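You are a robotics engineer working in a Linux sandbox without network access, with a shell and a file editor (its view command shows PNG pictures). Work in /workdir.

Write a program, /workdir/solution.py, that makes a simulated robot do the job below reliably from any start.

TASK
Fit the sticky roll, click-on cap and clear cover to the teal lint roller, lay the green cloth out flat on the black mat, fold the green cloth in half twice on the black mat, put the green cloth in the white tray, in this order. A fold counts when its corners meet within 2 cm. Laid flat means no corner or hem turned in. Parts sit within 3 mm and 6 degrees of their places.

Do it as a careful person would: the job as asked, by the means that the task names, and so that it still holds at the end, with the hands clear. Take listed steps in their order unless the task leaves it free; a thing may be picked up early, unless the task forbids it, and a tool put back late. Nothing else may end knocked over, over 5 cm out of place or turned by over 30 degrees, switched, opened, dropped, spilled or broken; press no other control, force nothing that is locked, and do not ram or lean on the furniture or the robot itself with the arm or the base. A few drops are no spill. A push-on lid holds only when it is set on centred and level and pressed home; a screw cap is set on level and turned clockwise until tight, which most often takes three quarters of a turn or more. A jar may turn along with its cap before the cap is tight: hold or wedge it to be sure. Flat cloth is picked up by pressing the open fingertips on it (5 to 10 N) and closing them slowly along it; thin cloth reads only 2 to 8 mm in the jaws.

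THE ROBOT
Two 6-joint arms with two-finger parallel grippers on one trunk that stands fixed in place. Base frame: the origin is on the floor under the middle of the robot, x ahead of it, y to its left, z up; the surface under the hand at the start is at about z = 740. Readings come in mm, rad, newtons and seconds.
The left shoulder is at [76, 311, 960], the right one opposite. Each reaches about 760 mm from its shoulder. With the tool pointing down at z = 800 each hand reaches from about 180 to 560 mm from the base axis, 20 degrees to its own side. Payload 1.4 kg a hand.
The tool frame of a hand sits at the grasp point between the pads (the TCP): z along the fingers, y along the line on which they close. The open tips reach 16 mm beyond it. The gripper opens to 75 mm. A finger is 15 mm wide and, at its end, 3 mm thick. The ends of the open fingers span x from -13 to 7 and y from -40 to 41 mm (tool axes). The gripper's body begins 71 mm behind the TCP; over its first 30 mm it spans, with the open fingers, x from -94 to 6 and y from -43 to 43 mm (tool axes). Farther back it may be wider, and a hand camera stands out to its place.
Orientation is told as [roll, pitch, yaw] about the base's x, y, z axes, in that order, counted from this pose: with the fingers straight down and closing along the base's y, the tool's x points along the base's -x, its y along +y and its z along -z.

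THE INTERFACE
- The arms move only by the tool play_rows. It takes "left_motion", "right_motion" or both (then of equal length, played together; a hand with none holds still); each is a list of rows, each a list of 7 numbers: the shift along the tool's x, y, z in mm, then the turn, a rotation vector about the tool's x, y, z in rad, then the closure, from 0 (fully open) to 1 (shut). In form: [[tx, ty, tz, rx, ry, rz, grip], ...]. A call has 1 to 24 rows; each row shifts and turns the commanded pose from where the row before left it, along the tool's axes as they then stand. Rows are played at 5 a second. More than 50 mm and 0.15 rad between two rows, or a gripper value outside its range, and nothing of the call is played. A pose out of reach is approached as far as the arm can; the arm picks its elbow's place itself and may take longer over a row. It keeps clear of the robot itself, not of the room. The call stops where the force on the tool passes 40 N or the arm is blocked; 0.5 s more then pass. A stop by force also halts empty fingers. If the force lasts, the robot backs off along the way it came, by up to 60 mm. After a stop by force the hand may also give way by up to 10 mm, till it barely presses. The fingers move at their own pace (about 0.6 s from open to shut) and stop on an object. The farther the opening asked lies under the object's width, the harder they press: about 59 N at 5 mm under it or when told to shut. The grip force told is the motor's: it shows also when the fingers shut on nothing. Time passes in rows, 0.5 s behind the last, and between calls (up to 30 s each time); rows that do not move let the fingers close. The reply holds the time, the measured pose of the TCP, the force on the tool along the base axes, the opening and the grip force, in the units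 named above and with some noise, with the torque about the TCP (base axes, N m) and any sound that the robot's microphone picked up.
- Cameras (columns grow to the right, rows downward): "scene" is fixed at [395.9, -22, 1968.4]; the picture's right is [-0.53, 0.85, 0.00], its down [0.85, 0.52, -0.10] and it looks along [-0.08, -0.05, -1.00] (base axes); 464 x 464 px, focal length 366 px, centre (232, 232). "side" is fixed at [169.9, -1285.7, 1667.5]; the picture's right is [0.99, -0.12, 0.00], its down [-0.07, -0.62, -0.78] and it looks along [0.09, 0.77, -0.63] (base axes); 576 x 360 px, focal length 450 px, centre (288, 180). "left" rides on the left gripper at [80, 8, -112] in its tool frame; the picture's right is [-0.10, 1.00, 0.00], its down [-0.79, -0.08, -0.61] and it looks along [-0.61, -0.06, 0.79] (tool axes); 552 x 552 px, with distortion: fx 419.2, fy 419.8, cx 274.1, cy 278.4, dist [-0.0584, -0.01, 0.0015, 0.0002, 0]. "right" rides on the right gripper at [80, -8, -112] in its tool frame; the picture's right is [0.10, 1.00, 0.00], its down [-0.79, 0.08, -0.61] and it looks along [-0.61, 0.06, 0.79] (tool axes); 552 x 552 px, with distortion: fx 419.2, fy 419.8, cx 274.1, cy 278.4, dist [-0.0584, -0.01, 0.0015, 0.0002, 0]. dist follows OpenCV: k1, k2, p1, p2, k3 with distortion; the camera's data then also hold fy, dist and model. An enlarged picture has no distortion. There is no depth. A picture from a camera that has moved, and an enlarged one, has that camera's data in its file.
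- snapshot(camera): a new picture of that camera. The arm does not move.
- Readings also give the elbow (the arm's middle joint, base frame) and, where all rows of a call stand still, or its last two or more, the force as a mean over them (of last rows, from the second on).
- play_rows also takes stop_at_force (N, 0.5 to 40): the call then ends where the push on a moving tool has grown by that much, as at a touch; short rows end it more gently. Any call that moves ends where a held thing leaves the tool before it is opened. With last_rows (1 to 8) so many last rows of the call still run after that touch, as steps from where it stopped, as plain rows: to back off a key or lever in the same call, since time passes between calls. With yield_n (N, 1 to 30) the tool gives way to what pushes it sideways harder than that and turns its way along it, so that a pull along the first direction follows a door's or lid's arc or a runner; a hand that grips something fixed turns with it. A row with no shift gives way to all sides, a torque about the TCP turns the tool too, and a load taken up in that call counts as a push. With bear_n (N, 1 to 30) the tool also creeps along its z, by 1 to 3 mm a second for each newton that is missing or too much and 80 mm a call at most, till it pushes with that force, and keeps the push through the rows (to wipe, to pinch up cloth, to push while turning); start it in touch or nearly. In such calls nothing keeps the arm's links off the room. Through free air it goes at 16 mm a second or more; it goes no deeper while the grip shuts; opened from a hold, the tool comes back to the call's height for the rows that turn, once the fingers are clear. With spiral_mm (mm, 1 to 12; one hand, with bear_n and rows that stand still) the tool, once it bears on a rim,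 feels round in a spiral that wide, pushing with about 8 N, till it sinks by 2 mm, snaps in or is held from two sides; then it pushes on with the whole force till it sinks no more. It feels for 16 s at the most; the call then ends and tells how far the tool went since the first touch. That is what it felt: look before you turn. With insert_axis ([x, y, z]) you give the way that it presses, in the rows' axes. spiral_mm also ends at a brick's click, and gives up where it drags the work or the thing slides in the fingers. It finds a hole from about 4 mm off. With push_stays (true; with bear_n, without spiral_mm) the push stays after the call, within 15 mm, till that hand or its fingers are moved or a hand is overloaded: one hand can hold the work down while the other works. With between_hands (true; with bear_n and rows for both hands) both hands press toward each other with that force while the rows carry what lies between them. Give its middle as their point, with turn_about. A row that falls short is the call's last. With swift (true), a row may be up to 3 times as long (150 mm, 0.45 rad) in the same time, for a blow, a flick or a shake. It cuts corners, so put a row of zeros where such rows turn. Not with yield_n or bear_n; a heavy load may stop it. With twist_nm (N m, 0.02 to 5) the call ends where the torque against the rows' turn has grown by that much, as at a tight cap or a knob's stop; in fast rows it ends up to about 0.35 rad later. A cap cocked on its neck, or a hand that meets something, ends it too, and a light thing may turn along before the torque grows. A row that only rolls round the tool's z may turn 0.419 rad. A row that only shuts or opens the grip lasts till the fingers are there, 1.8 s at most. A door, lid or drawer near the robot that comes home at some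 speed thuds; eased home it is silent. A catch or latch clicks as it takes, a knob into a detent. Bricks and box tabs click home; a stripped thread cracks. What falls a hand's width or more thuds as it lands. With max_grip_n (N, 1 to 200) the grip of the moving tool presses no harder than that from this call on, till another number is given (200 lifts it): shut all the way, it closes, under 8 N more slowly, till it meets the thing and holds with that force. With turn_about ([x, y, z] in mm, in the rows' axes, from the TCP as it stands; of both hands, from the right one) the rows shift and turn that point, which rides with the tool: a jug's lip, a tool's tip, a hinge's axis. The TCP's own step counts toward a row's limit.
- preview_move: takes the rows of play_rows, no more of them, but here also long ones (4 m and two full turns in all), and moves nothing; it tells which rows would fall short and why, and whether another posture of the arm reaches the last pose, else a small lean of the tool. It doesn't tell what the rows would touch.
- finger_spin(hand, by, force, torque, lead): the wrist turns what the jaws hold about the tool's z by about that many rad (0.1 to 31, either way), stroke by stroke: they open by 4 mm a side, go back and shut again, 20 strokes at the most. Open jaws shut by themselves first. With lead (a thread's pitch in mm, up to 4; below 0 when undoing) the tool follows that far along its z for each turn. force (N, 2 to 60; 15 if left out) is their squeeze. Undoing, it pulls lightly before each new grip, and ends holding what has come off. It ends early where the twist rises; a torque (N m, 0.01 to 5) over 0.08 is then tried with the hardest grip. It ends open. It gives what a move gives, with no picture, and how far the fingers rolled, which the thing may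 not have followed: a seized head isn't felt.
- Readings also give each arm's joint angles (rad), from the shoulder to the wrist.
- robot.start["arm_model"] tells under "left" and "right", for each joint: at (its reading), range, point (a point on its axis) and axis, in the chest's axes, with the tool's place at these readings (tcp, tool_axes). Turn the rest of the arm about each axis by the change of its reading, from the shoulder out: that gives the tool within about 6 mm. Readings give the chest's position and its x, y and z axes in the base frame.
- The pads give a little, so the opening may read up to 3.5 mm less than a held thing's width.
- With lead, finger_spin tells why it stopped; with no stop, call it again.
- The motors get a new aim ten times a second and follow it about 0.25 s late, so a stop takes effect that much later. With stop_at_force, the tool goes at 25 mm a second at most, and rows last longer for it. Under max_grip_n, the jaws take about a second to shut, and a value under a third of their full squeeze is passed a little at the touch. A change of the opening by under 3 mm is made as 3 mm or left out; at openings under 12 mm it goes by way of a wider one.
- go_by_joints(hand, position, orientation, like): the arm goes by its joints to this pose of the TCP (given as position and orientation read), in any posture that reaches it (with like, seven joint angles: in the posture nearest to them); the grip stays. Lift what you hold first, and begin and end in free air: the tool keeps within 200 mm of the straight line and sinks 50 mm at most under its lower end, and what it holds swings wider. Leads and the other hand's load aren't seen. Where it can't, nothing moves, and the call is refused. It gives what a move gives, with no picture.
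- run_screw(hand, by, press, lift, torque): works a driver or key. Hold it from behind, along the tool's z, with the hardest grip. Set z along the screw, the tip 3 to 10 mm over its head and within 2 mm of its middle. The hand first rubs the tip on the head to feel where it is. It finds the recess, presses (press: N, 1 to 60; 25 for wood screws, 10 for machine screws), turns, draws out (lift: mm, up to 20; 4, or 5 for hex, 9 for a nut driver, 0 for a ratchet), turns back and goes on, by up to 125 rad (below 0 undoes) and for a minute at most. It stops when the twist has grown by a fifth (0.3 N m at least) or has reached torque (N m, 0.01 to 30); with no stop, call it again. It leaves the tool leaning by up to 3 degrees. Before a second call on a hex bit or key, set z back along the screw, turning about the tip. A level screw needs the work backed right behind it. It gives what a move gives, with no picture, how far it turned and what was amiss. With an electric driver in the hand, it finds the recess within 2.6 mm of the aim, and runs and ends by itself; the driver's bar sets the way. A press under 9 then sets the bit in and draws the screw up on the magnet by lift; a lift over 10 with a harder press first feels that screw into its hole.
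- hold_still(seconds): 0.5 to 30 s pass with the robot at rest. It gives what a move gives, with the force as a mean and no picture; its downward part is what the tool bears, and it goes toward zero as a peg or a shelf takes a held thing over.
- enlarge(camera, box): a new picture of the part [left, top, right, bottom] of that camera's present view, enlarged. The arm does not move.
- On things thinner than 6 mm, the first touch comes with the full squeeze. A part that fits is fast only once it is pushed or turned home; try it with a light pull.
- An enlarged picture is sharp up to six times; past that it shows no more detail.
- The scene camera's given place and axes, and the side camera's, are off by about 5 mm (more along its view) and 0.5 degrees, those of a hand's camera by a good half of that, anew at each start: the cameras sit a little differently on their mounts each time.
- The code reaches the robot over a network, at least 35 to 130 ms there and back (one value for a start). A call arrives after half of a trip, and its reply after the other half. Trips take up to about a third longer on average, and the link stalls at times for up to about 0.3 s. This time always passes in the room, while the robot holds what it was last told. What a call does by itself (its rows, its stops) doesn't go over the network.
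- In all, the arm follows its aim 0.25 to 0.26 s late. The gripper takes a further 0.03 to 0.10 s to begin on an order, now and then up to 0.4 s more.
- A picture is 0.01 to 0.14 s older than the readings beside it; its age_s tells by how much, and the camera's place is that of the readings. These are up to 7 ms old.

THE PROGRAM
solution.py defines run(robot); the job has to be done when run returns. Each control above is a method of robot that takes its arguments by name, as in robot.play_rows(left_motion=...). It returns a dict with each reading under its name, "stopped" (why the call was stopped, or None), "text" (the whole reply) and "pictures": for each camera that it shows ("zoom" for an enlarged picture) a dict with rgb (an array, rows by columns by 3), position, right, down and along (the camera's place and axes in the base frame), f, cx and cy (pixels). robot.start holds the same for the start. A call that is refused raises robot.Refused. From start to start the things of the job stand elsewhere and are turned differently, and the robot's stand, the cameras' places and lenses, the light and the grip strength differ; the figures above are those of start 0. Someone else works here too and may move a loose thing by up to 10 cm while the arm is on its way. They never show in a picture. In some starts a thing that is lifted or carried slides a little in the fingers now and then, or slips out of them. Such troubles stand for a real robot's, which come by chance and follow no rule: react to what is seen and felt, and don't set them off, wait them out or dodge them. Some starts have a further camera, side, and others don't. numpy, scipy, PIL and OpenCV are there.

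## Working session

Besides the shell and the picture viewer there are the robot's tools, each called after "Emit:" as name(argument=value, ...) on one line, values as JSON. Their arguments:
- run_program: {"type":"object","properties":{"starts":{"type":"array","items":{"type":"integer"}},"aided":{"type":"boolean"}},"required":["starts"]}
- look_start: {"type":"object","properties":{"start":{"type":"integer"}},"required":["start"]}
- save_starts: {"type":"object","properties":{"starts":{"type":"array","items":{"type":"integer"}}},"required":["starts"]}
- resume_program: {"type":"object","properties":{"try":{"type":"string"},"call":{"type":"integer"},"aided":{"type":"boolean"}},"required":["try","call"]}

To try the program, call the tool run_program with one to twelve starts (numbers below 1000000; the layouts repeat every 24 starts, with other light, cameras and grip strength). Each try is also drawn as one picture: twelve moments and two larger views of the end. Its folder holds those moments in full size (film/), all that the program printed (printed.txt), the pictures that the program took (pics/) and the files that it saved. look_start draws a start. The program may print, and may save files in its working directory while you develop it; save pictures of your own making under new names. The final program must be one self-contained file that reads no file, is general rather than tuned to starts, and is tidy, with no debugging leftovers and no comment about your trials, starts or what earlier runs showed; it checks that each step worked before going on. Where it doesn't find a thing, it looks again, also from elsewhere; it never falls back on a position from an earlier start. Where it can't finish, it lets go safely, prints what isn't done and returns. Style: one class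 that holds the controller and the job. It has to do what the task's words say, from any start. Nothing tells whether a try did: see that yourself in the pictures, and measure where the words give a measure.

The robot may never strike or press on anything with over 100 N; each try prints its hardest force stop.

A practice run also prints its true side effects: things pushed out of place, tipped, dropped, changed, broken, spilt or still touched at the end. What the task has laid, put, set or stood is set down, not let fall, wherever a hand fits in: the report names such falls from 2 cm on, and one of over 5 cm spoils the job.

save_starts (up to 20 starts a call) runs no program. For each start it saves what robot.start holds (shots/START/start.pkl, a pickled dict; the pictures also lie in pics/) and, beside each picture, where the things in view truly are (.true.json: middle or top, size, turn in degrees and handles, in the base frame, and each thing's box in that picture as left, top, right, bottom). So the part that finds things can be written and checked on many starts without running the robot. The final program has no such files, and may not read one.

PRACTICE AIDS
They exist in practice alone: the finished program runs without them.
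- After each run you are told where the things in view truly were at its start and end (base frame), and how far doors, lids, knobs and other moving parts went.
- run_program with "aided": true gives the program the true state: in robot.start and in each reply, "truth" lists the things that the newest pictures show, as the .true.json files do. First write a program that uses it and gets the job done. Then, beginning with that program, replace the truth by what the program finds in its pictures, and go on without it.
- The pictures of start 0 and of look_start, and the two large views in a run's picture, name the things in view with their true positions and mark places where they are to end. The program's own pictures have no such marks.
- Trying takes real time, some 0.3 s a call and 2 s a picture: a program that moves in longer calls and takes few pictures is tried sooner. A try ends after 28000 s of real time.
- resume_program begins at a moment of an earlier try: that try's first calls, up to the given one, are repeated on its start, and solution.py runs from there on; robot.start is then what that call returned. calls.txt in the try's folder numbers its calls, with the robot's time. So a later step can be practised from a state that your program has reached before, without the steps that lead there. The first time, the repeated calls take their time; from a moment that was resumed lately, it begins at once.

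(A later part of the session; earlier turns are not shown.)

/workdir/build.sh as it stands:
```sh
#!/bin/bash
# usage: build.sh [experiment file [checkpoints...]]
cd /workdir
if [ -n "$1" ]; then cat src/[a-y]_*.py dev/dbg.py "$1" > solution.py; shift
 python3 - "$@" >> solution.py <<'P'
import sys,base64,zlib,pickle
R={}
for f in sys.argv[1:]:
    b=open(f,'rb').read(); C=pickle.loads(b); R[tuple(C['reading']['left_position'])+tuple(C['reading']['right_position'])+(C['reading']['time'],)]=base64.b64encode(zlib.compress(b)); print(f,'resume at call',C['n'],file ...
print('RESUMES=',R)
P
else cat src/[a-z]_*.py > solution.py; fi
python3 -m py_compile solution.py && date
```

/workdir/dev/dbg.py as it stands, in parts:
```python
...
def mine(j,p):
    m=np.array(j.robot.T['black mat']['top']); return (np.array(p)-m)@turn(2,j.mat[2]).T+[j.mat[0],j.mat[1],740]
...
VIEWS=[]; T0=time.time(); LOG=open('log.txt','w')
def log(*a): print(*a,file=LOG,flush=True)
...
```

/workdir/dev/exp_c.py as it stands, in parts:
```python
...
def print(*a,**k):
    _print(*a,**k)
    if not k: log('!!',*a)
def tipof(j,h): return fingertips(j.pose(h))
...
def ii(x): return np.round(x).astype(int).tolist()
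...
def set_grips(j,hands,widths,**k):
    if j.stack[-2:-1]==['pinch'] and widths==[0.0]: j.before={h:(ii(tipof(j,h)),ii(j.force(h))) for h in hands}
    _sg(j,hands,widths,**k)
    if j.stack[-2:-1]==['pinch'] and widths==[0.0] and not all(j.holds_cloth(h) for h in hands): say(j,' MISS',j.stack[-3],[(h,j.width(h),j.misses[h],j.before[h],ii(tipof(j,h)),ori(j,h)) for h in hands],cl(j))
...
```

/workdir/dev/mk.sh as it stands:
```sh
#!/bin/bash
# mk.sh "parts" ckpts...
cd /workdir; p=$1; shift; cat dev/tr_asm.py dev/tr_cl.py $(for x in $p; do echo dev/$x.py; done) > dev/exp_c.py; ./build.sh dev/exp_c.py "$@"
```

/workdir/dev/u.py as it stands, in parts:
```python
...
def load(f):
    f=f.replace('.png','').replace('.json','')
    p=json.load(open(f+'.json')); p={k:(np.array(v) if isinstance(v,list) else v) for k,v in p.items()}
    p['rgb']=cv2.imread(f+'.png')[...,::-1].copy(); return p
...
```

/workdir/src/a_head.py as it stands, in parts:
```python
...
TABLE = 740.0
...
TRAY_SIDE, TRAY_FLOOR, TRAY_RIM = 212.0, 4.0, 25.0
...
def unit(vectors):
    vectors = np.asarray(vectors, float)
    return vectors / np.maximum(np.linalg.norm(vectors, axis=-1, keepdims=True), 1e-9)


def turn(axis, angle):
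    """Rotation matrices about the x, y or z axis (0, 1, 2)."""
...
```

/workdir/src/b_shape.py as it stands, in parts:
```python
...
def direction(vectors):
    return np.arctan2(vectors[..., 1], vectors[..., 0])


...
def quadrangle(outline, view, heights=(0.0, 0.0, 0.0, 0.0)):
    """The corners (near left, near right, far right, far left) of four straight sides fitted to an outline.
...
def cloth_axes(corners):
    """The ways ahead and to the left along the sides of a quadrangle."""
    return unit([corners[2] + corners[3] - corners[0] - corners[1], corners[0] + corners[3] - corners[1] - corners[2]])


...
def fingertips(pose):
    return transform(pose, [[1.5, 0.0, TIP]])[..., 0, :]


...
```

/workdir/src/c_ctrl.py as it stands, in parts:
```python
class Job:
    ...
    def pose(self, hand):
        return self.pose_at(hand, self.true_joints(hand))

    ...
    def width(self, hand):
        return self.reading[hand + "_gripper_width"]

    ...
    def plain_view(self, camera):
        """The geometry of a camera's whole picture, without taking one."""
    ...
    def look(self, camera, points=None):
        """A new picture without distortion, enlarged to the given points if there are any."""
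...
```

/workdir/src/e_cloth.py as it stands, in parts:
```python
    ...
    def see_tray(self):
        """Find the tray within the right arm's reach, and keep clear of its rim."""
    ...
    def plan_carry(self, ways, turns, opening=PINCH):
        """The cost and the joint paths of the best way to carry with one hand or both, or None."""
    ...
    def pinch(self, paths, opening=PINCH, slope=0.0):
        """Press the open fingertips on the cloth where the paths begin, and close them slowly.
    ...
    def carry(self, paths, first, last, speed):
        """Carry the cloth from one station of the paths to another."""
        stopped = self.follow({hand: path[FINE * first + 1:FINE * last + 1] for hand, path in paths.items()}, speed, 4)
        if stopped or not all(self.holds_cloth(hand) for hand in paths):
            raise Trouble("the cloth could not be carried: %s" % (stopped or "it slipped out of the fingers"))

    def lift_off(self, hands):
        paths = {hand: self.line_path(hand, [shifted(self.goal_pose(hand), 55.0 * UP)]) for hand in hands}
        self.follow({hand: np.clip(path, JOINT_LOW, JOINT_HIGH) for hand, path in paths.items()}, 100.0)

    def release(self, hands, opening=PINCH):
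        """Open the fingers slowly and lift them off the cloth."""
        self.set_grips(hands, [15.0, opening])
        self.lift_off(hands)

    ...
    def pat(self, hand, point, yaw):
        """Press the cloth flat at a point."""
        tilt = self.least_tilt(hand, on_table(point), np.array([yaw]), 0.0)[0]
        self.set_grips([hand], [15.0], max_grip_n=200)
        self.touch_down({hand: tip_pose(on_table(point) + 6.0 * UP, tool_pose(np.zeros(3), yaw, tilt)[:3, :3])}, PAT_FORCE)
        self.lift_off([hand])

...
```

```bash
cd /workdir; grep -n -A22 "FOLD2" runs/082_start16/log.txt | head -60 | cut -c1-220; ls runs/082_start16 | tr '\n' ' '; echo; grep -h "FOLD2" runs/082_start*/log.txt | cut -c1-80
```

```text
102:#339 t=594 r=605 FOLD2 [162, 164, 160, 163]
103-checkpoint f2 at call 339
104-#341 t=594 r=611 tray [ -91.1 -380. ] 0.0
105-#347 t=612 r=626  pinch ['stow'] [('r', 8.3, [296, -225, 740], [44, 4])] [[283, -232, 783], [282, -238, 768], [281, -235, 765], [283, -242, 748]] open 0.2 top 783
106-#349 t=618 r=641   carry 4 [(8.3, [457, -460, 989])] [[438, -466, 1030], [440, -472, 1014], [439, -469, 1012], [443, -476, 995]] open 0.14 top 1032
107-#350 t=622 r=652   carry 8 [(8.3, [327, -602, 755])] [[314, -609, 798], [312, -614, 783], [312, -611, 780], [314, -617, 763]] open 0.19 top 798
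108-#352 t=630 r=666  released [[299, -603, 775], [301, -615, 762], [306, -616, 762], [320, -620, 752]] open 0.24 top 775
109-#358 t=638 r=677  patted [[299, -606, 769], [299, -617, 757], [306, -619, 757], [320, -622, 752]] open 0.25 top 772
110-#364 t=646 r=688  patted [[295, -604, 761], [294, -614, 748], [303, -617, 749], [316, -618, 746]] open 0.26 top 772
111-#370 t=654 r=698  patted [[294, -605, 758], [294, -615, 747], [303, -617, 748], [316, -619, 746]] open 0.26 top 772
112-#373 t=658 r=707 tray [ -91.1 -380. ] 0.0
113-#375 t=658 r=709 SEE A=25.3 sides [162, 147, 168, 163] stray 8.6 [[294, -605, 758], [294, -615, 747], [303, -617, 748], [316, -619, 746]] open 0.26 top 772
114-   gaps [12.4] [[[-5, 5], [5, -2], [-3, 5]]]
115-#375 t=658 r=709 STOWED
116-#377 t=658 r=711 SEE A=25.3 sides [162, 147, 168, 163] stray 8.5 [[294, -605, 758], [294, -615, 747], [303, -617, 748], [316, -619, 746]] open 0.26 top 772
117-#383 t=678 r=734  pinch ['draw_out'] [('r', 4.9, [413, -570, 749], [-37, 4])] [[309, -610, 764], [304, -618, 752], [308, -618, 750], [321, -620, 748]] open 0.22 top 775
118-#385 t=688 r=752   carry 7 [(3.4, [408, 170, 749])] [[510, 111, 756], [446, 133, 746], [404, -52, 743], [360, -65, 743]] open 0.32 top 781
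119-#387 t=701 r=776  released [[517, 106, 758], [446, 134, 743], [405, -52, 743], [360, -64, 743]] open 0.34 top 780
120-#391 t=708 r=781 SEE A=33.4 sides [117, 255, 157, 318] stray 66.0 [[517, 106, 758], [446, 134, 743], [405, -52, 743], [360, -64, 743]] open 0.34 top 780
121-#397 t=723 r=802  pinch ['draw_out'] [('l', 4.4, [446, 187, 741], [-16, 4])] [[513, 111, 761], [448, 139, 743], [407, -45, 744], [360, -58, 744]] open 0.32 top 783
122-#399 t=733 r=821   carry 7 [(3.9, [406, 164, 745])] [[501, 135, 749], [434, 6, 754], [393, -86, 745], [348, -124, 760]] open 0.36 top 779
123-#401 t=736 r=827  released [[500, 127, 746], [434, 2, 754], [393, -87, 743], [341, -128, 761]] open 0.38 top 778
124-#404 t=740 r=830 SEE A=36.4 sides [321, 73, 308, 175] stray 51.6 [[500, 127, 746], [434, 2, 754], [393, -87, 743], [341, -128, 761]] open 0.38 top 778
--
157:#483 t=896 r=1048 FOLD2 [160, 157, 158, 166]
158-checkpoint f2 at call 483
159-#485 t=896 r=1055 tray [ -91.1 -380. ] 0.0
160-#491 t=914 r=1074  pinch ['stow'] [('r', 10.9, [289, -223, 740], [43, 4])] [[278, -244, 760], [274, -240, 756], [266, -231, 757], [278, -236, 774]] open 0.2 top 784
161-#493 t=920 r=1100   carry 4 [(10.7, [450, -461, 982])] [[437, -481, 1000], [434, -477, 995], [425, -468, 994], [436, -472, 1015]] open 0.15 top 1019
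162-#494 t=925 r=1115   carry 8 [(10.7, [326, -598, 754])] [[313, -618, 773], [310, -615, 769], [301, -606, 770], [314, -610, 788]] open 0.2 top 795
163-#496 t=928 r=1120  released [[309, -622, 755], [310, -625, 751], [299, -618, 752], [304, -614, 760]] open 0.25 top 771
164-#502 t=936 r=1132  patted [[309, -623, 753], [310, -626, 749], [299, -619, 750], [303, -615, 758]] open 0.26 top 771
165-#508 t=943 r=1143  patted [[308, -624, 753], [309, -627, 750], [298, -618, 750], [301, -615, 756]] open 0.26 top 771
166-#514 t=951 r=1153  patted [[307, -624, 753], [309, -626, 750], [297, -617, 750], [300, -615, 758]] open 0.26 top 771
167-#517 t=956 r=1164 tray [ -91.1 -380. ] 0.0
168-#519 t=956 r=1166 SEE A=24.8 sides [156, 150, 161, 165] stray 6.1 [[307, -624, 753], [309, -626, 750], [297, -617, 750], [300, -615, 758]] open 0.26 top 771
169-   gaps [13.1] [[[-6, 2], [5, -6], [-4, 3]]]
170-#519 t=956 r=1166 STOWED
171-#521 t=956 r=1168 SEE A=24.8 sides [156, 150, 162, 165] stray 6.0 [[307, -624, 753], [309, -626, 750], [297, -617, 750], [300, -615, 758]] open 0.26 top 771
172-#527 t=976 r=1203  pinch ['draw_out'] [('r', 4.2, [345, -509, 749], [-36, 4])] [[305, -607, 753], [305, -611, 750], [295, -600, 749], [298, -596, 756]] open 0.23 top 775
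173-#529 t=986 r=1227   carry 7 [(3.9, [409, 168, 748])] [[456, -73, 754], [349, -67, 749], [326, -8, 761], [439, 85, 755]] open 0.38 top 775
174-#531 t=990 r=1233  released [[458, -76, 753], [347, -69, 749], [324, -8, 759], [446, 77, 753]] open 0.39 top 778
175-#535 t=996 r=1238 SEE A=37.9 sides [243, 174, 216, 167] stray 40.4 [[458, -76, 753], [347, -69, 749], [324, -8, 759], [446, 77, 753]] open 0.39 top 778
176-#541 t=1013 r=1255  pinch ['draw_out'] [('l', 4.2, [364, -40, 739], [-48, 3])] [[448, -78, 751], [361, -58, 742], [317, -5, 759], [445, 75, 753]] open 0.39 top 778
177-#543 t=1023 r=1272   carry 7 [(3.9, [404, 167, 746])] [[524, -39, 775], [405, 145, 750], [317, -42, 743], [399, -176, 742]] open 0.51 top 799
178-#545 t=1026 r=1276  released [[533, -28, 759], [409, 205, 759], [317, -42, 742], [400, -176, 742]] open 0.55 top 789
179-#548 t=1030 r=1280 SEE A=52.9 sides [213, 218, 261, 309] stray 50.5 [[533, -28, 759], [409, 205, 760], [317, -42, 742], [400, -176, 742]] open 0.55 top 789
--
227:#681 t=1322 r=1658 FOLD2 [164, 163, 156, 168]
228-checkpoint f2 at call 681
229-#683 t=1322 r=1665 tray [ -91.1 -380. ] 0.0
230-#689 t=1341 r=1680  pinch ['stow'] [('r', 9.1, [291, -222, 739], [47, 4])] [[270, -233, 760], [279, -240, 762], [269, -233, 768], [272, -238, 746]] open 0.2 top 785
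231-#691 t=1347 r=1695   carry 4 [(8.8, [454, -461, 984])] [[430, -472, 1002], [439, -479, 1005], [429, -472, 1009], [433, -476, 987]] open 0.15 top 1027
232-#692 t=1351 r=1703   carry 8 [(8.8, [326, -600, 754])] [[303, -611, 774], [312, -618, 777], [303, -611, 783], [304, -614, 761]] open 0.21 top 796
233-#694 t=1354 r=1707  released [[305, -620, 763], [306, -619, 766], [300, -611, 771], [297, -612, 746]] open 0.26 top 777
234-#700 t=1362 r=1718  patted [[306, -623, 758], [308, -623, 761], [301, -614, 766], [298, -613, 746]] open 0.27 top 771
235-#706 t=1370 r=1728  patted [[304, -623, 750], [307, -625, 753], [300, -616, 758], [297, -613, 746]] open 0.27 top 768
236-#712 t=1378 r=1737  patted [[303, -622, 749], [305, -624, 753], [298, -615, 758], [295, -613, 746]] open 0.26 top 768
237-#715 t=1382 r=1745 tray [ -91.1 -380. ] 0.0
238-#717 t=1382 r=1747 SEE A=25.6 sides [162, 156, 159, 164] stray 5.8 [[303, -622, 749], [305, -624, 753], [298, -615, 758], [295, -613, 746]] open 0.26 top 768
calls.txt ck_asm.pkl ck_cal.pkl ck_cap.pkl ck_cover.pkl ck_f1.pkl ck_f2.pkl ck_flat.pkl ck_roll.pkl ck_see1015.pkl ck_see1028.pkl ck_see1042.pkl ck_see1060.pkl ck_see1078.pkl ck_see1101.pkl ck_see1126.pkl ck_see1162.pkl ck_see197.pkl ck_see211.pkl ck_see225.pkl ck_see239.pkl ck_see253.pkl ck_see271.pkl ck_see289.pkl ck_see314.pkl ck_see339.pkl ck_see375.pkl ck_see377.pkl ck_see391.pkl ck_see404.pkl ck_see417.pkl ck_see439.pkl ck_see460.pkl ck_see483.pkl ck_see519.pkl ck_see521.pkl ck_see535.pkl ck_see548.pkl ck_see566.pkl ck_see584.pkl ck_see602.pkl ck_see620.pkl ck_see638.pkl ck_see659.pkl ck_see681.pkl ck_see717.pkl ck_see719.pkl ck_see732.pkl ck_see745.pkl ck_see758.pkl ck_see772.pkl ck_see786.pkl ck_see804.pkl ck_see822.pkl ck_see844.pkl ck_see868.pkl ck_see904.pkl ck_see906.pkl ck_see920.pkl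 ck_see931.pkl ck_see944.pkl ck_see957.pkl ck_see971.pkl ck_see984.pkl ck_see997.pkl ck_see_s111.pkl ck_see_s143.pkl ck_see_s5.pkl ck_see_s57.pkl ck_see_s73.pkl data.pkl film film.png log.txt pics printed.txt solution.py 
#261 t=411 r=389 FOLD2 [160, 166, 156, 156]
#392 t=684 r=747 FOLD2 [158, 158, 153, 156]
#541 t=977 r=1210 FOLD2 [158, 159, 152, 156]
#780 t=1476 r=1877 FOLD2 [157, 156, 154, 159]
#928 t=1782 r=2283 FOLD2 [157, 156, 152, 155]
#339 t=594 r=605 FOLD2 [162, 164, 160, 163]
#483 t=896 r=1048 FOLD2 [160, 157, 158, 166]
#681 t=1322 r=1658 FOLD2 [164, 163, 156, 168]
#868 t=1706 r=2152 FOLD2 [157, 165, 155, 165]
#1126 t=2265 r=2896 FOLD2 [164, 171, 158, 166]
#569 t=1034 r=1239 FOLD2 [159, 155, 158, 154]
#749 t=1388 r=1693 FOLD2 [158, 157, 155, 155]
#305 t=477 r=446 FOLD2 [157, 156, 154, 167]
#457 t=779 r=842 FOLD2 [157, 160, 154, 167]
#638 t=1148 r=1417 FOLD2 [160, 156, 156, 165]
#787 t=1440 r=1781 FOLD2 [157, 170, 155, 166]
#918 t=1697 r=2121 FOLD2 [159, 170, 155, 164]
```

```bash
cd /workdir; grep -n -B14 -A3 "FOLD2" runs/082_start15/log.txt | head -40 | cut -c1-220; python3 - <<'P'
import json,glob
f=sorted(glob.glob('shots/*/pics/*scene.true.json'))[0]
d=json.load(open(f))
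for t in (d if isinstance(d,list) else d.get('things',d)):
    if 'cloth' in str(t): print(t)
P
```

```text
55-#233 t=361 r=336  smoothed [[249, -193, 749], [248, -198, 754], [260, 112, 759], [274, 120, 744]] open 0.5 top 765
56-#237 t=367 r=340 SEE A=49.6 sides [316, 154, 322, 157] stray 4.4 [[249, -193, 749], [248, -198, 754], [260, 112, 759], [274, 120, 744]] open 0.5 top 765
57-   gaps [19.5  7.2] [[[-1, -1], [1, -2], [-2, 4], [17, 0]], [[-2, 6], [0, 4], [-3, 1], [0, 8]]]
58-#237 t=367 r=341 FOLD1 [315, 152, 321, 155] lags [[17, 4], [0, 8]]
59-checkpoint f1 at call 237
60-#244 t=380 r=351  pinch ['second_fold'] [('r', 6.5, [327, 76, 740], [-1, 6])] [[250, -185, 750], [249, -189, 755], [274, 119, 758], [304, 109, 742]] open 0.46 top 768
61-#245 t=384 r=357   carry 4 [(6.3, [324, -108, 794])] [[251, -183, 750], [250, -187, 755], [262, -76, 809], [299, -74, 792]] open 0.26 top 820
62-#247 t=386 r=362   carry 5 [(6.3, [313, -133, 758])] [[250, -183, 749], [249, -188, 753], [248, -108, 774], [286, -101, 755]] open 0.26 top 791
63-#248 t=387 r=363  targets {'right': [311, -136]}
64-#249 t=393 r=371    opened [[250, -184, 748], [249, -188, 753], [239, -166, 783], [260, -117, 780]] open 0.26 top 798
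65-#252 t=398 r=377  smoothed [[249, -184, 743], [248, -189, 747], [238, -189, 747], [250, -182, 754]] open 0.28 top 778
66-#258 t=407 r=386  patted [[249, -184, 743], [248, -189, 747], [238, -189, 747], [250, -182, 754]] open 0.28 top 778
67-#261 t=411 r=389 SEE A=26.3 sides [164, 169, 160, 158] stray 8.4 [[249, -184, 743], [248, -189, 747], [238, -189, 747], [250, -182, 754]] open 0.28 top 778
68-   gaps [16.] [[[1, 4], [2, 2], [10, 16], [10, 1], [10, 8]]]
69:#261 t=411 r=389 FOLD2 [160, 166, 156, 156]
70-checkpoint f2 at call 261
71-#263 t=411 r=397 tray [ -92.5 -380. ] 0.0
72-!! Trying again: the tray is out of reach
--
104-#364 t=637 r=690  smoothed [[256, -194, 742], [267, 123, 749], [268, 115, 752], [263, -201, 750]] open 0.52 top 757
105-#368 t=643 r=695 SEE A=50.4 sides [325, 158, 319, 155] stray 8.4 [[256, -194, 742], [267, 123, 749], [268, 115, 752], [263, -201, 750]] open 0.52 top 757
106-   gaps [ 9.8 11.6] [[[1, -2], [2, -4], [3, 6], [0, 0]], [[0, 10], [10, 4], [7, 2], [3, 10]]]
107-#368 t=643 r=695 FOLD1 [323, 156, 317, 153] lags [[3, 6], [7, 10]]
108-checkpoint f1 at call 368
109-#375 t=657 r=708  pinch ['second_fold'] [('r', 5.9, [334, 81, 741], [1, 7])] [[256, -186, 742], [292, 121, 742], [284, 115, 755], [263, -193, 750]] open 0.48 top 767
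110-#376 t=661 r=717   carry 4 [(5.9, [332, -110, 795])] [[256, -184, 742], [287, -71, 791], [278, -79, 810], [264, -189, 750]] open 0.27 top 819
111-#378 t=663 r=722   carry 5 [(5.9, [333, -129, 759])] [[256, -184, 742], [286, -93, 756], [279, -101, 775], [263, -189, 748]] open 0.27 top 784
112-#379 t=664 r=724  targets {'right': [332, -131]}
113-#380 t=665 r=726    opened [[257, -184, 742], [267, -136, 796], [266, -147, 793], [263, -189, 747]] open 0.27 top 798
114-#383 t=670 r=733  smoothed [[256, -184, 742], [262, -183, 752], [265, -189, 750], [263, -189, 744]] open 0.27 top 776
115-#389 t=679 r=743  patted [[256, -184, 742], [261, -183, 751], [265, -189, 750], [263, -189, 744]] open 0.27 top 776
116-#392 t=684 r=747 SEE A=25.5 sides [162, 161, 157, 159] stray 5.9 [[256, -184, 742], [261, -183, 751], [265, -189, 750], [263, -189, 744]] open 0.27 top 776
117-   gaps [12.1] [[[0, 8], [8, 2], [3, 8], [2, 0], [10, 10]]]
118:#392 t=684 r=747 FOLD2 [158, 158, 153, 156]
119-checkpoint f2 at call 392
120-#394 t=684 r=755 tray [ -92.5 -380. ] 0.0
121-#400 t=702 r=773  pinch ['stow'] [('r', 10.1, [288, -180, 740], [45, 5])] [[267, -189, 757], [280, -189, 780], [279, -199, 766], [274, -196, 759]] open 0.2 top 784
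--
158-#511 t=920 r=1126  smoothed [[261, -204, 746], [250, 112, 751], [252, 118, 746], [259, -199, 745]] open 0.52 top 753
159-#515 t=926 r=1131 SEE A=50.3 sides [323, 158, 319, 156] stray 3.4 [[261, -204, 746], [250, 112, 751], [252, 118, 746], [259, -199, 745]] open 0.52 top 753
{'name': 'green cloth', 'centre': [329.0, 167.0, 762.0], 'corners': [[371.0, 83.0, 750.0], [427.0, 289.0, 746.0], [360.0, 291.0, 775.0], [275.0, 91.0, 776.0]], 'top_z': 803.0, 'own_corners': [[237.0, 199.0, 747.0], [329.0, 122.0, 741.0], [275.0, 91.0, 776.0], [427.0, 289.0, 746.0]], 'lies_open': 0.23, 'box': [264, 257, 322, 329]}
{'name': 'cloth tray', 'top': [385.0, -585.0, 744.0], 'size': [209.0, 209.0], 'yaw': -90.0}
```

```bash
cd /workdir; cat > dev/e16.py <<'P'
def tc(j): return mine(j,j.robot.T['green cloth']['own_corners'])
def rel(j,o):
    c=tc(j)[o]; return f"{ii(c[1:,:2]-c[0,:2])} z{ii(c[:,2]-740)} sp {_pdist(c[:,:2]).max():.0f}/{_pdist(c).max():.0f}"
def shot(j,tag):
    P=j.pose('right'); v=j.look('right',fingertips(P)+60*np.array([[-1,-1,0],[1,1,0],[1,-1,0],[-1,1,0]])); VIEWS[-1]['tag']=tag
def trial(j,corners,o,depth=29.0,opening=75.0,height=10.0,wide=60.0,aside=0.0,pics=False,steps=None,lift=45):
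    ax=cloth_axes(corners); inward=unit(ax.sum(0)); start=corners[1]+depth*inward+aside*inward[::-1]*[-1,1]
    way=np.array([[*start,2,0],[*start,25,0],[*(start+10*inward),lift,0],[*(start+4*inward),max(30,height),0],[*start,height,0]])+[0,0,TABLE,0]
    plan=j.plan_carry({'right':way},{'right':np.array([[direction(inward)]*2+[0.0]])})
    log('TRIAL',dict(depth=depth,opening=opening,height=height,wide=wide,aside=aside),'before',rel(j,o))
    j.pinch(plan[1],opening); log('  R pinched w',j.width('right'),rel(j,o))
    if pics: shot(j,'pinched')
    j.carry(plan[1],0,4,120.0); log('  R carried',rel(j,o))
    j.set_grips(['right'],steps or [15.0,wide]); log('  R opened',rel(j,o))
    if pics: shot(j,'opened')
    j.lift_off(['right']); log('  R released',rel(j,o))
    if pics: shot(j,'released')
def pile(j):
    corners=quadrangle(j.outline,j.view,(4.0,5.0,16.0,16.0))[0] if j.view else None
    return corners
@guarded
def run(j):
    j.view=j.plain_view('scene'); corners=pile(j); o=np.argsort(tc(j)[:,2])
    trial(j,corners,o,**VARIANT)
P
echo "VARIANT=dict(pics=True)" > dev/v.py; dev/mk.sh "e16 v" runs/082_start16/ck_see339.pkl
```

```text
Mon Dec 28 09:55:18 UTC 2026runs/082_start16/ck_see339.pkl resume at call 339
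```

Emit:
resume_program(try="082_start16", call=339, aided=true)

```text
start 16: the program ran to its end; ended at 607 s after 6 calls; force stops 0; side effects: green cloth is still touched; picture: runs/083_start16/film.png
truly, at the start (base frame, mm): teal lint roller middle [488.0, 141.0, 832.0], turned 3.0 degrees; sticky roll middle [657.0, 150.0, 790.0], turned -42.0 degrees; clear cover middle [671.0, 281.0, 800.0], turned -137.0 degrees; click-on cap middle [501.0, 391.0, 746.0], turned -118.0 degrees; green cloth middle [338.0, 241.0, 763.0], its own corners [[244.0, 267.0, 742.0], [339.0, 198.0, 741.0], [275.0, 181.0, 763.0], [411.0, 377.0, 744.0]], 23% lying open; black mat top [475.0, -155.0, 740.0], turned -90.0 degrees; cloth tray top [385.0, -535.0, 744.0], turned -90.0 degrees
truly, at the end (base frame, mm): teal lint roller middle [418.0, 550.0, 832.0], turned 61.0 degrees; sticky roll middle [418.0, 551.0, 864.0], turned 15.0 degrees; clear cover middle [418.0, 552.0, 874.0], turned -97.0 degrees; click-on cap middle [418.0, 550.0, 921.0], turned -90.0 degrees; green cloth middle [350.0, -169.0, 753.0], its own corners [[284.0, -233.0, 783.0], [280.0, -235.0, 770.0], [283.0, -235.0, 766.0], [283.0, -241.0, 751.0]], 20% lying open; black mat top [475.0, -155.0, 740.0], turned -90.0 degrees; cloth tray top [385.0, -535.0, 744.0], turned -90.0 degrees; white tray middle [385.0, -535.0, 752.0], turned -90.0 degrees; upholstery soap pack middle [570.0, -445.0, 749.0], turned 0.0 degrees; chair glide pack middle [570.0, -530.0, 749.0], turned 0.0 degrees
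Traceback (most recent call last):
  File "solution.py", line 2380, in trial
    j.pinch(plan[1],opening); log('  R pinched w',j.width('right'),rel(j,o))
    ~~~~~~~^^^^^^^^^^^^^^^^^
  File "solution.py", line 2282, in g
    if post: post(self,r,*a,**k)
             ~~~~^^^^^^^^^^^^^^^
  File "solution.py", line 2338, in pinched
    [v for v in VIEWS if v['camera']=='scene'][-1].setdefault('marks',[]).extend(fingertips(j.pose_at(h,q[0])) for h,q in p.items())
    ~~~~~~~~~~~~~~~~~~~~~~~~~~~~~~~~~~~~~~~~~~^^^^
IndexError: list index out of range
```

```bash
cd /workdir; sed -i 's/^    \[v for v in VIEWS if v\[.camera.\]==.scene.\]\[-1\].setdefault/    ([{}]+[v for v in VIEWS if v["camera"]=="scene"])[-1].setdefault/' dev/tr_cl.py; grep -n setdefault dev/tr_cl.py | cut -c1-120; dev/mk.sh "e16 v" runs/082_start16/ck_see339.pkl
```

```text
17:    ([{}]+[v for v in VIEWS if v["camera"]=="scene"])[-1].setdefault('marks',[]).extend(fingertips(j.pose_at(h,q[0]))
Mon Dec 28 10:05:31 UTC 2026runs/082_start16/ck_see339.pkl resume at call 339
```

Emit:
resume_program(try="082_start16", call=339, aided=true)

```text
start 16: the program ran to its end; ended at 613 s after 12 calls; force stops 0; side effects: none; picture: runs/084_start16/film.png
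truly, at the start (base frame, mm): teal lint roller middle [488.0, 141.0, 832.0], turned 3.0 degrees; sticky roll middle [657.0, 150.0, 790.0], turned -42.0 degrees; clear cover middle [671.0, 281.0, 800.0], turned -137.0 degrees; click-on cap middle [501.0, 391.0, 746.0], turned -118.0 degrees; green cloth middle [338.0, 241.0, 763.0], its own corners [[244.0, 267.0, 742.0], [339.0, 198.0, 741.0], [275.0, 181.0, 763.0], [411.0, 377.0, 744.0]], 23% lying open; black mat top [475.0, -155.0, 740.0], turned -90.0 degrees; cloth tray top [385.0, -535.0, 744.0], turned -90.0 degrees
truly, at the end (base frame, mm): teal lint roller middle [418.0, 550.0, 832.0], turned 61.0 degrees; clear cover middle [418.0, 552.0, 874.0], turned -97.0 degrees; green cloth middle [348.0, -165.0, 749.0], its own corners [[272.0, -229.0, 770.0], [272.0, -241.0, 759.0], [275.0, -240.0, 756.0], [276.0, -239.0, 747.0]], 26% lying open; black mat top [475.0, -155.0, 740.0], turned -90.0 degrees; cloth tray top [385.0, -535.0, 744.0], turned -90.0 degrees; white tray middle [385.0, -535.0, 752.0], turned -90.0 degrees; upholstery soap pack middle [570.0, -445.0, 749.0], turned 0.0 degrees; chair glide pack middle [570.0, -530.0, 749.0], turned 0.0 degrees
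```

```bash
cd /workdir; grep -E "TRIAL|  R " runs/084*/log.txt; ls runs/084*/pics; cat dev/mont.py
```

```text
TRIAL {'depth': 29.0, 'opening': 75.0, 'height': 10.0, 'wide': 60.0, 'aside': 0.0} before [[-2, 0], [-7, -1], [1, 5]] z[2, 5, 7, 17] sp 10/16
  R pinched w 7.5 [[2, 2], [-2, 5], [3, 4]] z[10, 28, 29, 41] sp 5/31
  R carried [[2, 2], [-2, 4], [3, 3]] z[18, 36, 37, 50] sp 5/32
  R opened [[-1, 0], [-3, 0], [-3, 9]] z[8, 22, 25, 34] sp 9/28
  R released [[-1, -1], [-4, -2], [-4, 10]] z[7, 16, 19, 30] sp 12/25
387_zoom.json
387_zoom.png
394_zoom.json
394_zoom.png
397_zoom.json
397_zoom.png
399_zoom.json
399_zoom.png
import pickle, numpy as np, cv2
ims=[]
for s in range(24):
    d=pickle.load(open(f'shots/{s}/start.pkl','rb'))
    im=d['pictures']['scene']['rgb'].copy()
    cv2.putText(im,str(s),(5,25),0,0.9,(255,255,0),2)
    print(s,im.shape,list(d['pictures']),d['pictures']['scene']['position'],d['pictures']['scene']['f'],d['left_position'],d['right_position'])
    ims.append(im)
for k in range(2):
    M=np.vstack([np.hstack(ims[k*12+r*4:k*12+r*4+4]) for r in range(3)])
    cv2.imwrite(f'dev/m{k}.png',M[...,::-1])
```

```bash
cd /workdir; cat > dev/mp.py <<'P'
import sys,glob,cv2,numpy as np
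fs=sum([sorted(glob.glob(f'/workdir/runs/{p}/pics/*zoom.png')) for p in sys.argv[1:]],[])
ims=[cv2.resize(cv2.imread(f),(480,480)) for f in fs]
while len(ims)%4: ims.append(np.zeros_like(ims[0]))
cv2.imwrite('/workdir/dev/t.png',np.vstack([np.hstack(ims[i:i+4]) for i in range(0,len(ims),4)]))
P
python3 dev/mp.py '084*'
```

```text
(no output)
```

View /workdir/dev/t.png

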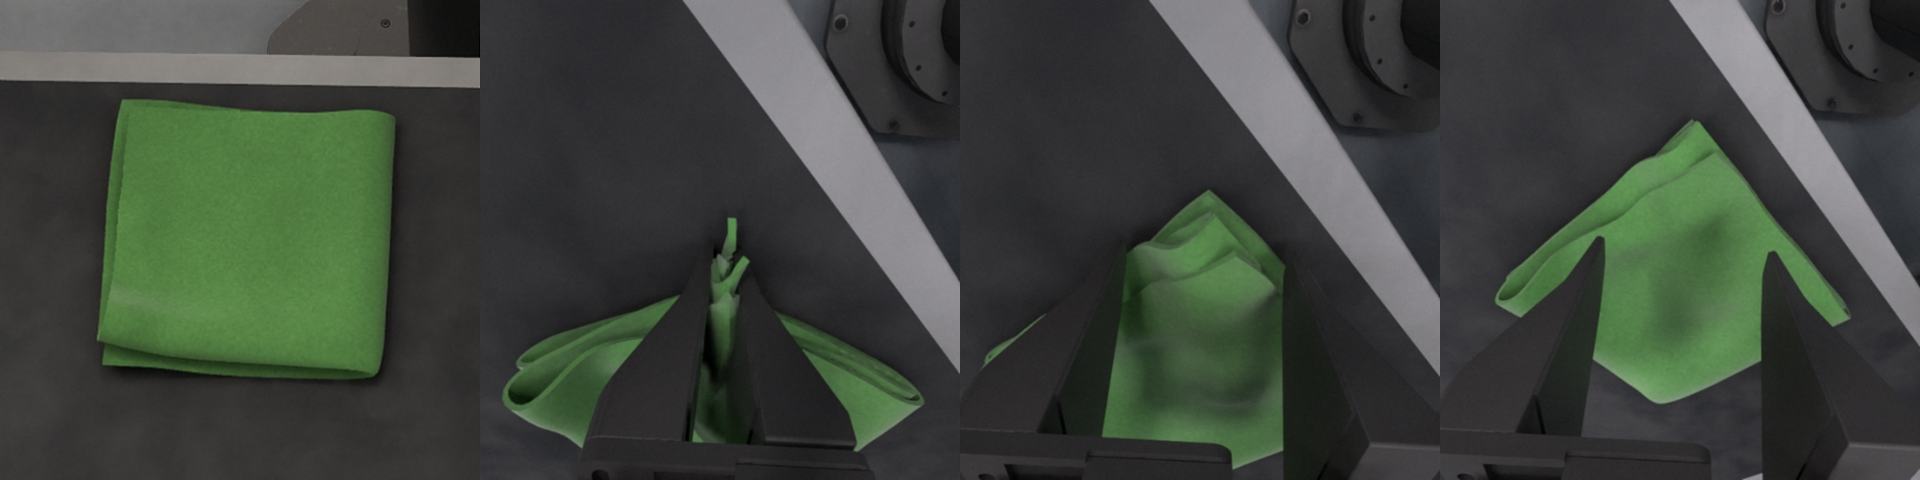

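```bash
cd /workdir; cat > dev/e17.py <<'P'
def tc(j): return mine(j,j.robot.T['green cloth']['own_corners'])
def rel(j,o):
    c=tc(j)[o]; return f"{ii(c[1:,:2]-c[0,:2])} z{ii(c[:,2]-740)} top {j.robot.T['green cloth']['top_z']-740:.0f} sp {_pdist(c[:,:2]).max():.0f}/{_pdist(c).max():.0f}"
def shot(j,tag,r=90):
    P=j.pose('right'); v=j.look('right',fingertips(P)+r*np.array([[-1,-1,0],[1,1,0],[1,-1,0],[-1,1,0]])); VIEWS[-1]['tag']=tag
def trial(j,corners,o,depth=29.0,opening=75.0,height=10.0,wide=60.0,pics=False,steps=None,pats=1,again=0,wiggle=0,touch=0.9,speed=120.0,relift=0):
    log('TRIAL',VARIANT,'before',rel(j,o))
    if j.tray is None: j.see_tray()
    inward=unit(np.sum(cloth_axes(corners), axis=0))
    diagonal = np.linalg.norm(corners[3] - corners[1])
    start, hanging, yaw = corners[1] + depth * inward, diagonal - depth, j.tray[2] + np.pi / 4
    back = np.array([np.cos(yaw), np.sin(yaw)]); aside=back[::-1]*[-1,1]
    end = j.tray[:2] - (diagonal / 2 - depth + 2.0) * back
    way = [[*start, 2, 0], [*start, 25, 0], [*(start + 0.5 * hanging * inward), 0.6 * hanging, 0],
                        [*(start + 0.7 * hanging * inward), hanging + 50, 0], [*(end + (touch+0.05) * hanging * back), hanging + 50, 1],
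                        [*(end + touch * hanging * back), hanging + 5, 1], [*(end + 0.6 * hanging * back), 0.75 * hanging, 1],
                        [*(end + 15.0 * back), 40, 1], [*end, TRAY_FLOOR + height, 1]]
    for k in range(wiggle): way+=[[*(end+10*aside),TRAY_FLOOR+height,1],[*(end-10*aside),TRAY_FLOOR+height,1]]
    if wiggle: way+=[[*end,TRAY_FLOOR+height,1]]
    if relift: way+=[[*(end+0.3*relift*back),relift,1],[*end,TRAY_FLOOR+height,1]]
    way=np.array(way)+[0,0,TABLE,0]
    plan = j.plan_carry({"right": way}, {"right": np.array([[direction(inward), yaw, 0.0]])})
    j.pinch(plan[1],opening); log('  R pinched w',j.width('right'),rel(j,o))
    j.carry(plan[1],0,4,150.0); j.carry(plan[1],4,len(way)-1,speed); log('  R carried',rel(j,o))
    if pics: shot(j,'laid')
    j.set_grips(['right'],steps or [15.0,wide]); log('  R opened',rel(j,o))
    j.lift_off(['right']); log('  R released',rel(j,o))
    if pics: shot(j,'released')
    for k in range(again):
        way=np.array([[*end,2+TRAY_FLOOR,0],[*end,25,0],[*(end+10*back),50,0],[*(end+4*back),30,0],[*end,TRAY_FLOOR+height,0]])+[0,0,TABLE,0]
        j.obstacles.pop('tray',0); plan=j.plan_carry({'right':way},{'right':np.array([[yaw,yaw,0.0]])})
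        j.pinch(plan[1],opening); log('  R repinched w',j.width('right'),rel(j,o)); j.carry(plan[1],0,4,120.0); j.release(plan[1],wide); log('  R rereleased',rel(j,o))
    for ahead, leftward in ((-5.0, 42.0), (14.0, 14.0), (-4.0, -4.0))[:pats]:
        j.pat("right", end + turn(2, j.tray[2])[:2, :2] @ [ahead, leftward], yaw); log('  R patted',rel(j,o))
    if pics: shot(j,'end')
@guarded
def run(j):
    j.view=j.plain_view('scene'); corners=quadrangle(j.outline,j.view,(4.0,5.0,16.0,16.0))[0]; o=np.argsort(tc(j)[:,2])
    trial(j,corners,o,**VARIANT)
P
cat > dev/vr.sh <<'P'
#!/bin/bash
cd /workdir; echo "VARIANT=dict($1)" > dev/v.py; dev/mk.sh "${E:-e17} v" $(cat dev/cks) 2>/dev/null
P
chmod +x dev/vr.sh; echo runs/082_start16/ck_see339.pkl runs/082_start20/ck_see457.pkl runs/082_start20/ck_see305.pkl > dev/cks; dev/vr.sh "pics=True,pats=0,again=1"
```

```text
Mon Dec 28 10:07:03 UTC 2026
```

Emit:
resume_program(try="082_start16", call=339, aided=true)

```text
start 16: the program ran to its end; ended at 640 s after 25 calls; force stops 0; side effects: none; picture: runs/085_start16/film.png
truly, at the start (base frame, mm): teal lint roller middle [488.0, 141.0, 832.0], turned 3.0 degrees; sticky roll middle [657.0, 150.0, 790.0], turned -42.0 degrees; clear cover middle [671.0, 281.0, 800.0], turned -137.0 degrees; click-on cap middle [501.0, 391.0, 746.0], turned -118.0 degrees; green cloth middle [338.0, 241.0, 763.0], its own corners [[244.0, 267.0, 742.0], [339.0, 198.0, 741.0], [275.0, 181.0, 763.0], [411.0, 377.0, 744.0]], 23% lying open; black mat top [475.0, -155.0, 740.0], turned -90.0 degrees; cloth tray top [385.0, -535.0, 744.0], turned -90.0 degrees
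truly, at the end (base frame, mm): teal lint roller middle [418.0, 550.0, 832.0], turned 61.0 degrees; clear cover middle [418.0, 552.0, 874.0], turned -97.0 degrees; green cloth middle [378.0, -543.0, 752.0], its own corners [[298.0, -608.0, 762.0], [300.0, -620.0, 751.0], [305.0, -619.0, 749.0], [306.0, -621.0, 746.0]], 27% lying open; black mat top [475.0, -155.0, 740.0], turned -90.0 degrees; cloth tray top [386.0, -536.0, 744.0], turned -90.0 degrees; white tray middle [386.0, -536.0, 752.0], turned -90.0 degrees; chair glide pack middle [570.0, -530.0, 749.0], turned 0.0 degrees; upholstery soap pack middle [570.0, -445.0, 749.0], turned 0.0 degrees
```

```bash
cd /workdir; grep -E "TRIAL|  R " runs/085*/log.txt; python3 dev/mp.py '085*'
```

```text
TRIAL {'pics': True, 'pats': 0, 'again': 1} before [[-2, 0], [-7, -1], [1, 5]] z[2, 5, 7, 17] top 37 sp 10/16
  R pinched w 8.8 [[1, 3], [1, 2], [2, 5]] z[10, 25, 29, 42] top 44 sp 5/32
  R carried [[1, 2], [2, 1], [3, 3]] z[24, 38, 43, 57] top 57 sp 4/33
  R opened [[-2, 1], [-3, 0], [-1, 9]] z[7, 14, 19, 37] top 37 sp 9/31
  R released [[-1, 1], [-4, 0], [-3, 9]] z[6, 10, 12, 26] top 36 sp 9/22
  R repinched w 9.9 [[3, -7], [1, -5], [2, 0]] z[13, 22, 24, 39] top 47 sp 8/26
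  R rereleased [[-1, 2], [-6, 1], [-8, 13]] z[6, 9, 11, 22] top 37 sp 15/22
```

View /workdir/dev/t.png

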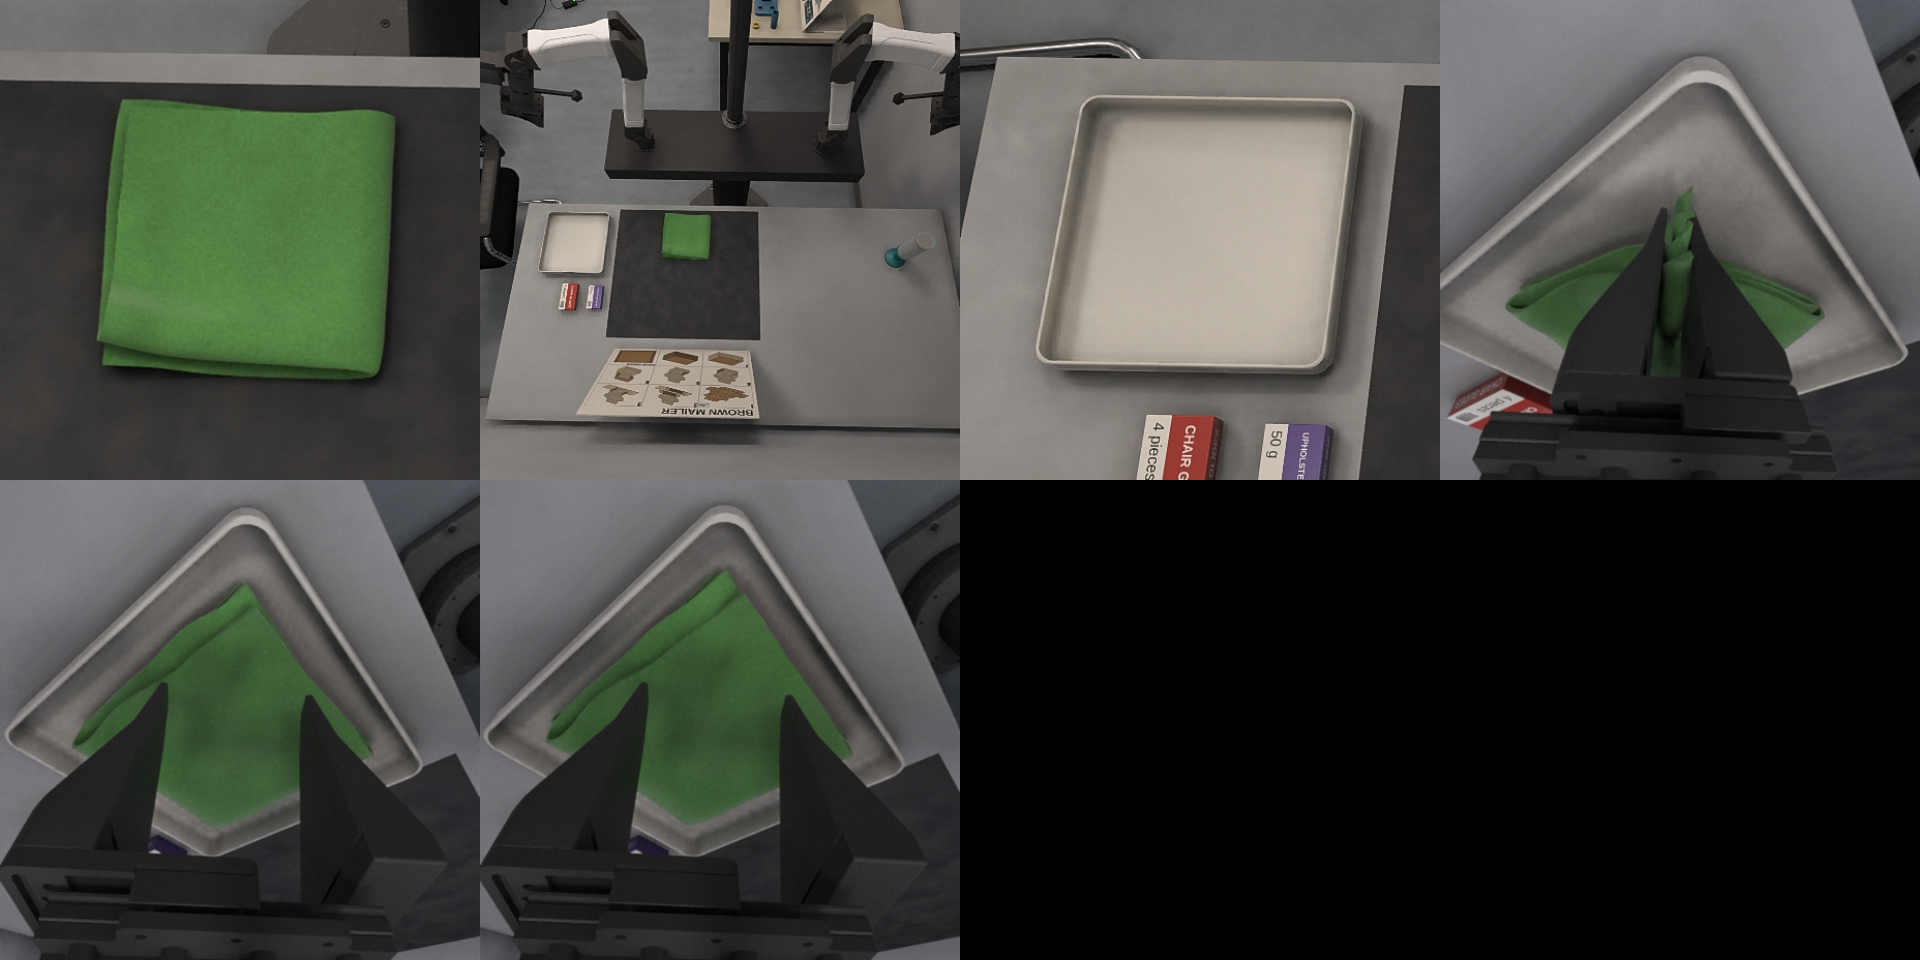

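```bash
cd /workdir; python3 - <<'P'
s=open('dev/e17.py').read()
s=s.replace("relift=0):","relift=0,off=0.0):")
s=s.replace("    if j.tray is None: j.see_tray()\n","    if j.tray is None: j.tray=np.array([j.mat[0]-90,j.mat[1]-380,0.0])\n")
s=s.replace("corners[1] + depth * inward,","corners[1] + depth * inward + off*inward[::-1]*[1,-1],")
s=s.replace("    j.pinch(plan[1],opening); log('  R pinched w',j.width('right'),rel(j,o))","    c0=tc(j)[o][0,:2]; j.pinch(plan[1],opening); d=tipof(j,'right')[:2]-c0; log('  R pinched w',j.width('right'),'at',ii([d@inward,d@(inward[::-1]*[1,-1])]),rel(j,o))")
s=s.replace("pats=1,again","pats=0,again")
open('dev/e17.py','w').write(s)
P
cat > dev/res.sh <<'P'
#!/bin/bash
cd /workdir; for d in $(ls -d runs/* | awk -F'[/_]' -v n=$1 '$2>=n'); do echo "$(basename $d) $(grep -hE 'TRIAL|R pinched|R released|R rereleased|R patted' $d/log.txt | sed 's/TRIAL//; s/  R //; s/before.*//; s/ top [0-9]*//' | tr '\n' '|')"; done; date
P
chmod +x dev/res.sh; dev/vr.sh "off=-7"
```

```text
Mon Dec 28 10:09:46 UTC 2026
```

Emit:
resume_program(try="082_start16", call=339, aided=true)

```text
start 16: the program ran to its end; ended at 621 s after 11 calls; force stops 0; side effects: none; picture: runs/086_start16/film.png
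truly, at the start (base frame, mm): teal lint roller middle [488.0, 141.0, 832.0], turned 3.0 degrees; sticky roll middle [657.0, 150.0, 790.0], turned -42.0 degrees; clear cover middle [671.0, 281.0, 800.0], turned -137.0 degrees; click-on cap middle [501.0, 391.0, 746.0], turned -118.0 degrees; green cloth middle [338.0, 241.0, 763.0], its own corners [[244.0, 267.0, 742.0], [339.0, 198.0, 741.0], [275.0, 181.0, 763.0], [411.0, 377.0, 744.0]], 23% lying open; black mat top [475.0, -155.0, 740.0], turned -90.0 degrees; cloth tray top [385.0, -535.0, 744.0], turned -90.0 degrees
truly, at the end (base frame, mm): teal lint roller middle [418.0, 550.0, 832.0], turned 61.0 degrees; clear cover middle [418.0, 552.0, 874.0], turned -97.0 degrees; green cloth middle [381.0, -541.0, 757.0], its own corners [[307.0, -611.0, 774.0], [307.0, -617.0, 754.0], [319.0, -624.0, 751.0], [306.0, -596.0, 746.0]], 24% lying open; black mat top [475.0, -155.0, 740.0], turned -90.0 degrees; cloth tray top [385.0, -535.0, 744.0], turned -90.0 degrees; white tray middle [385.0, -535.0, 752.0], turned -90.0 degrees; chair glide pack middle [570.0, -530.0, 749.0], turned 0.0 degrees; upholstery soap pack middle [570.0, -445.0, 749.0], turned 0.0 degrees
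```

```bash
cd /workdir; dev/vr.sh "off=7"
```

```text
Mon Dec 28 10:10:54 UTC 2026
```

Emit:
resume_program(try="082_start16", call=339, aided=true)

```text
start 16: the program ran to its end; ended at 621 s after 11 calls; force stops 0; side effects: none; picture: runs/087_start16/film.png
truly, at the start (base frame, mm): teal lint roller middle [488.0, 141.0, 832.0], turned 3.0 degrees; sticky roll middle [657.0, 150.0, 790.0], turned -42.0 degrees; clear cover middle [671.0, 281.0, 800.0], turned -137.0 degrees; click-on cap middle [501.0, 391.0, 746.0], turned -118.0 degrees; green cloth middle [338.0, 241.0, 763.0], its own corners [[244.0, 267.0, 742.0], [339.0, 198.0, 741.0], [275.0, 181.0, 763.0], [411.0, 377.0, 744.0]], 23% lying open; black mat top [475.0, -155.0, 740.0], turned -90.0 degrees; cloth tray top [385.0, -535.0, 744.0], turned -90.0 degrees
truly, at the end (base frame, mm): teal lint roller middle [418.0, 550.0, 832.0], turned 61.0 degrees; clear cover middle [418.0, 552.0, 874.0], turned -97.0 degrees; green cloth middle [387.0, -546.0, 755.0], its own corners [[308.0, -607.0, 773.0], [309.0, -620.0, 766.0], [311.0, -618.0, 760.0], [312.0, -613.0, 751.0]], 25% lying open; black mat top [475.0, -155.0, 740.0], turned -90.0 degrees; cloth tray top [385.0, -535.0, 744.0], turned -90.0 degrees; white tray middle [385.0, -535.0, 752.0], turned -90.0 degrees; chair glide pack middle [570.0, -530.0, 749.0], turned 0.0 degrees; upholstery soap pack middle [570.0, -445.0, 749.0], turned 0.0 degrees
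```

```bash
cd /workdir; dev/vr.sh "depth=22"
```

```text
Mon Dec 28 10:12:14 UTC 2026
```

Emit:
resume_program(try="082_start16", call=339, aided=true)

```text
start 16: the program ran to its end; ended at 624 s after 11 calls; force stops 0; side effects: none; picture: runs/088_start16/film.png
truly, at the start (base frame, mm): teal lint roller middle [488.0, 141.0, 832.0], turned 3.0 degrees; sticky roll middle [657.0, 150.0, 790.0], turned -42.0 degrees; clear cover middle [671.0, 281.0, 800.0], turned -137.0 degrees; click-on cap middle [501.0, 391.0, 746.0], turned -118.0 degrees; green cloth middle [338.0, 241.0, 763.0], its own corners [[244.0, 267.0, 742.0], [339.0, 198.0, 741.0], [275.0, 181.0, 763.0], [411.0, 377.0, 744.0]], 23% lying open; black mat top [475.0, -155.0, 740.0], turned -90.0 degrees; cloth tray top [385.0, -535.0, 744.0], turned -90.0 degrees
truly, at the end (base frame, mm): teal lint roller middle [418.0, 550.0, 832.0], turned 61.0 degrees; clear cover middle [418.0, 552.0, 874.0], turned -97.0 degrees; green cloth middle [380.0, -542.0, 754.0], its own corners [[312.0, -615.0, 767.0], [316.0, -625.0, 757.0], [319.0, -623.0, 754.0], [307.0, -617.0, 747.0]], 25% lying open; black mat top [475.0, -155.0, 740.0], turned -90.0 degrees; cloth tray top [385.0, -535.0, 744.0], turned -90.0 degrees; white tray middle [385.0, -535.0, 752.0], turned -90.0 degrees; chair glide pack middle [570.0, -530.0, 749.0], turned 0.0 degrees; upholstery soap pack middle [570.0, -445.0, 749.0], turned 0.0 degrees
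```

```bash
cd /workdir; dev/vr.sh "depth=36"
```

```text
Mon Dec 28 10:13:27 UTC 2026
```

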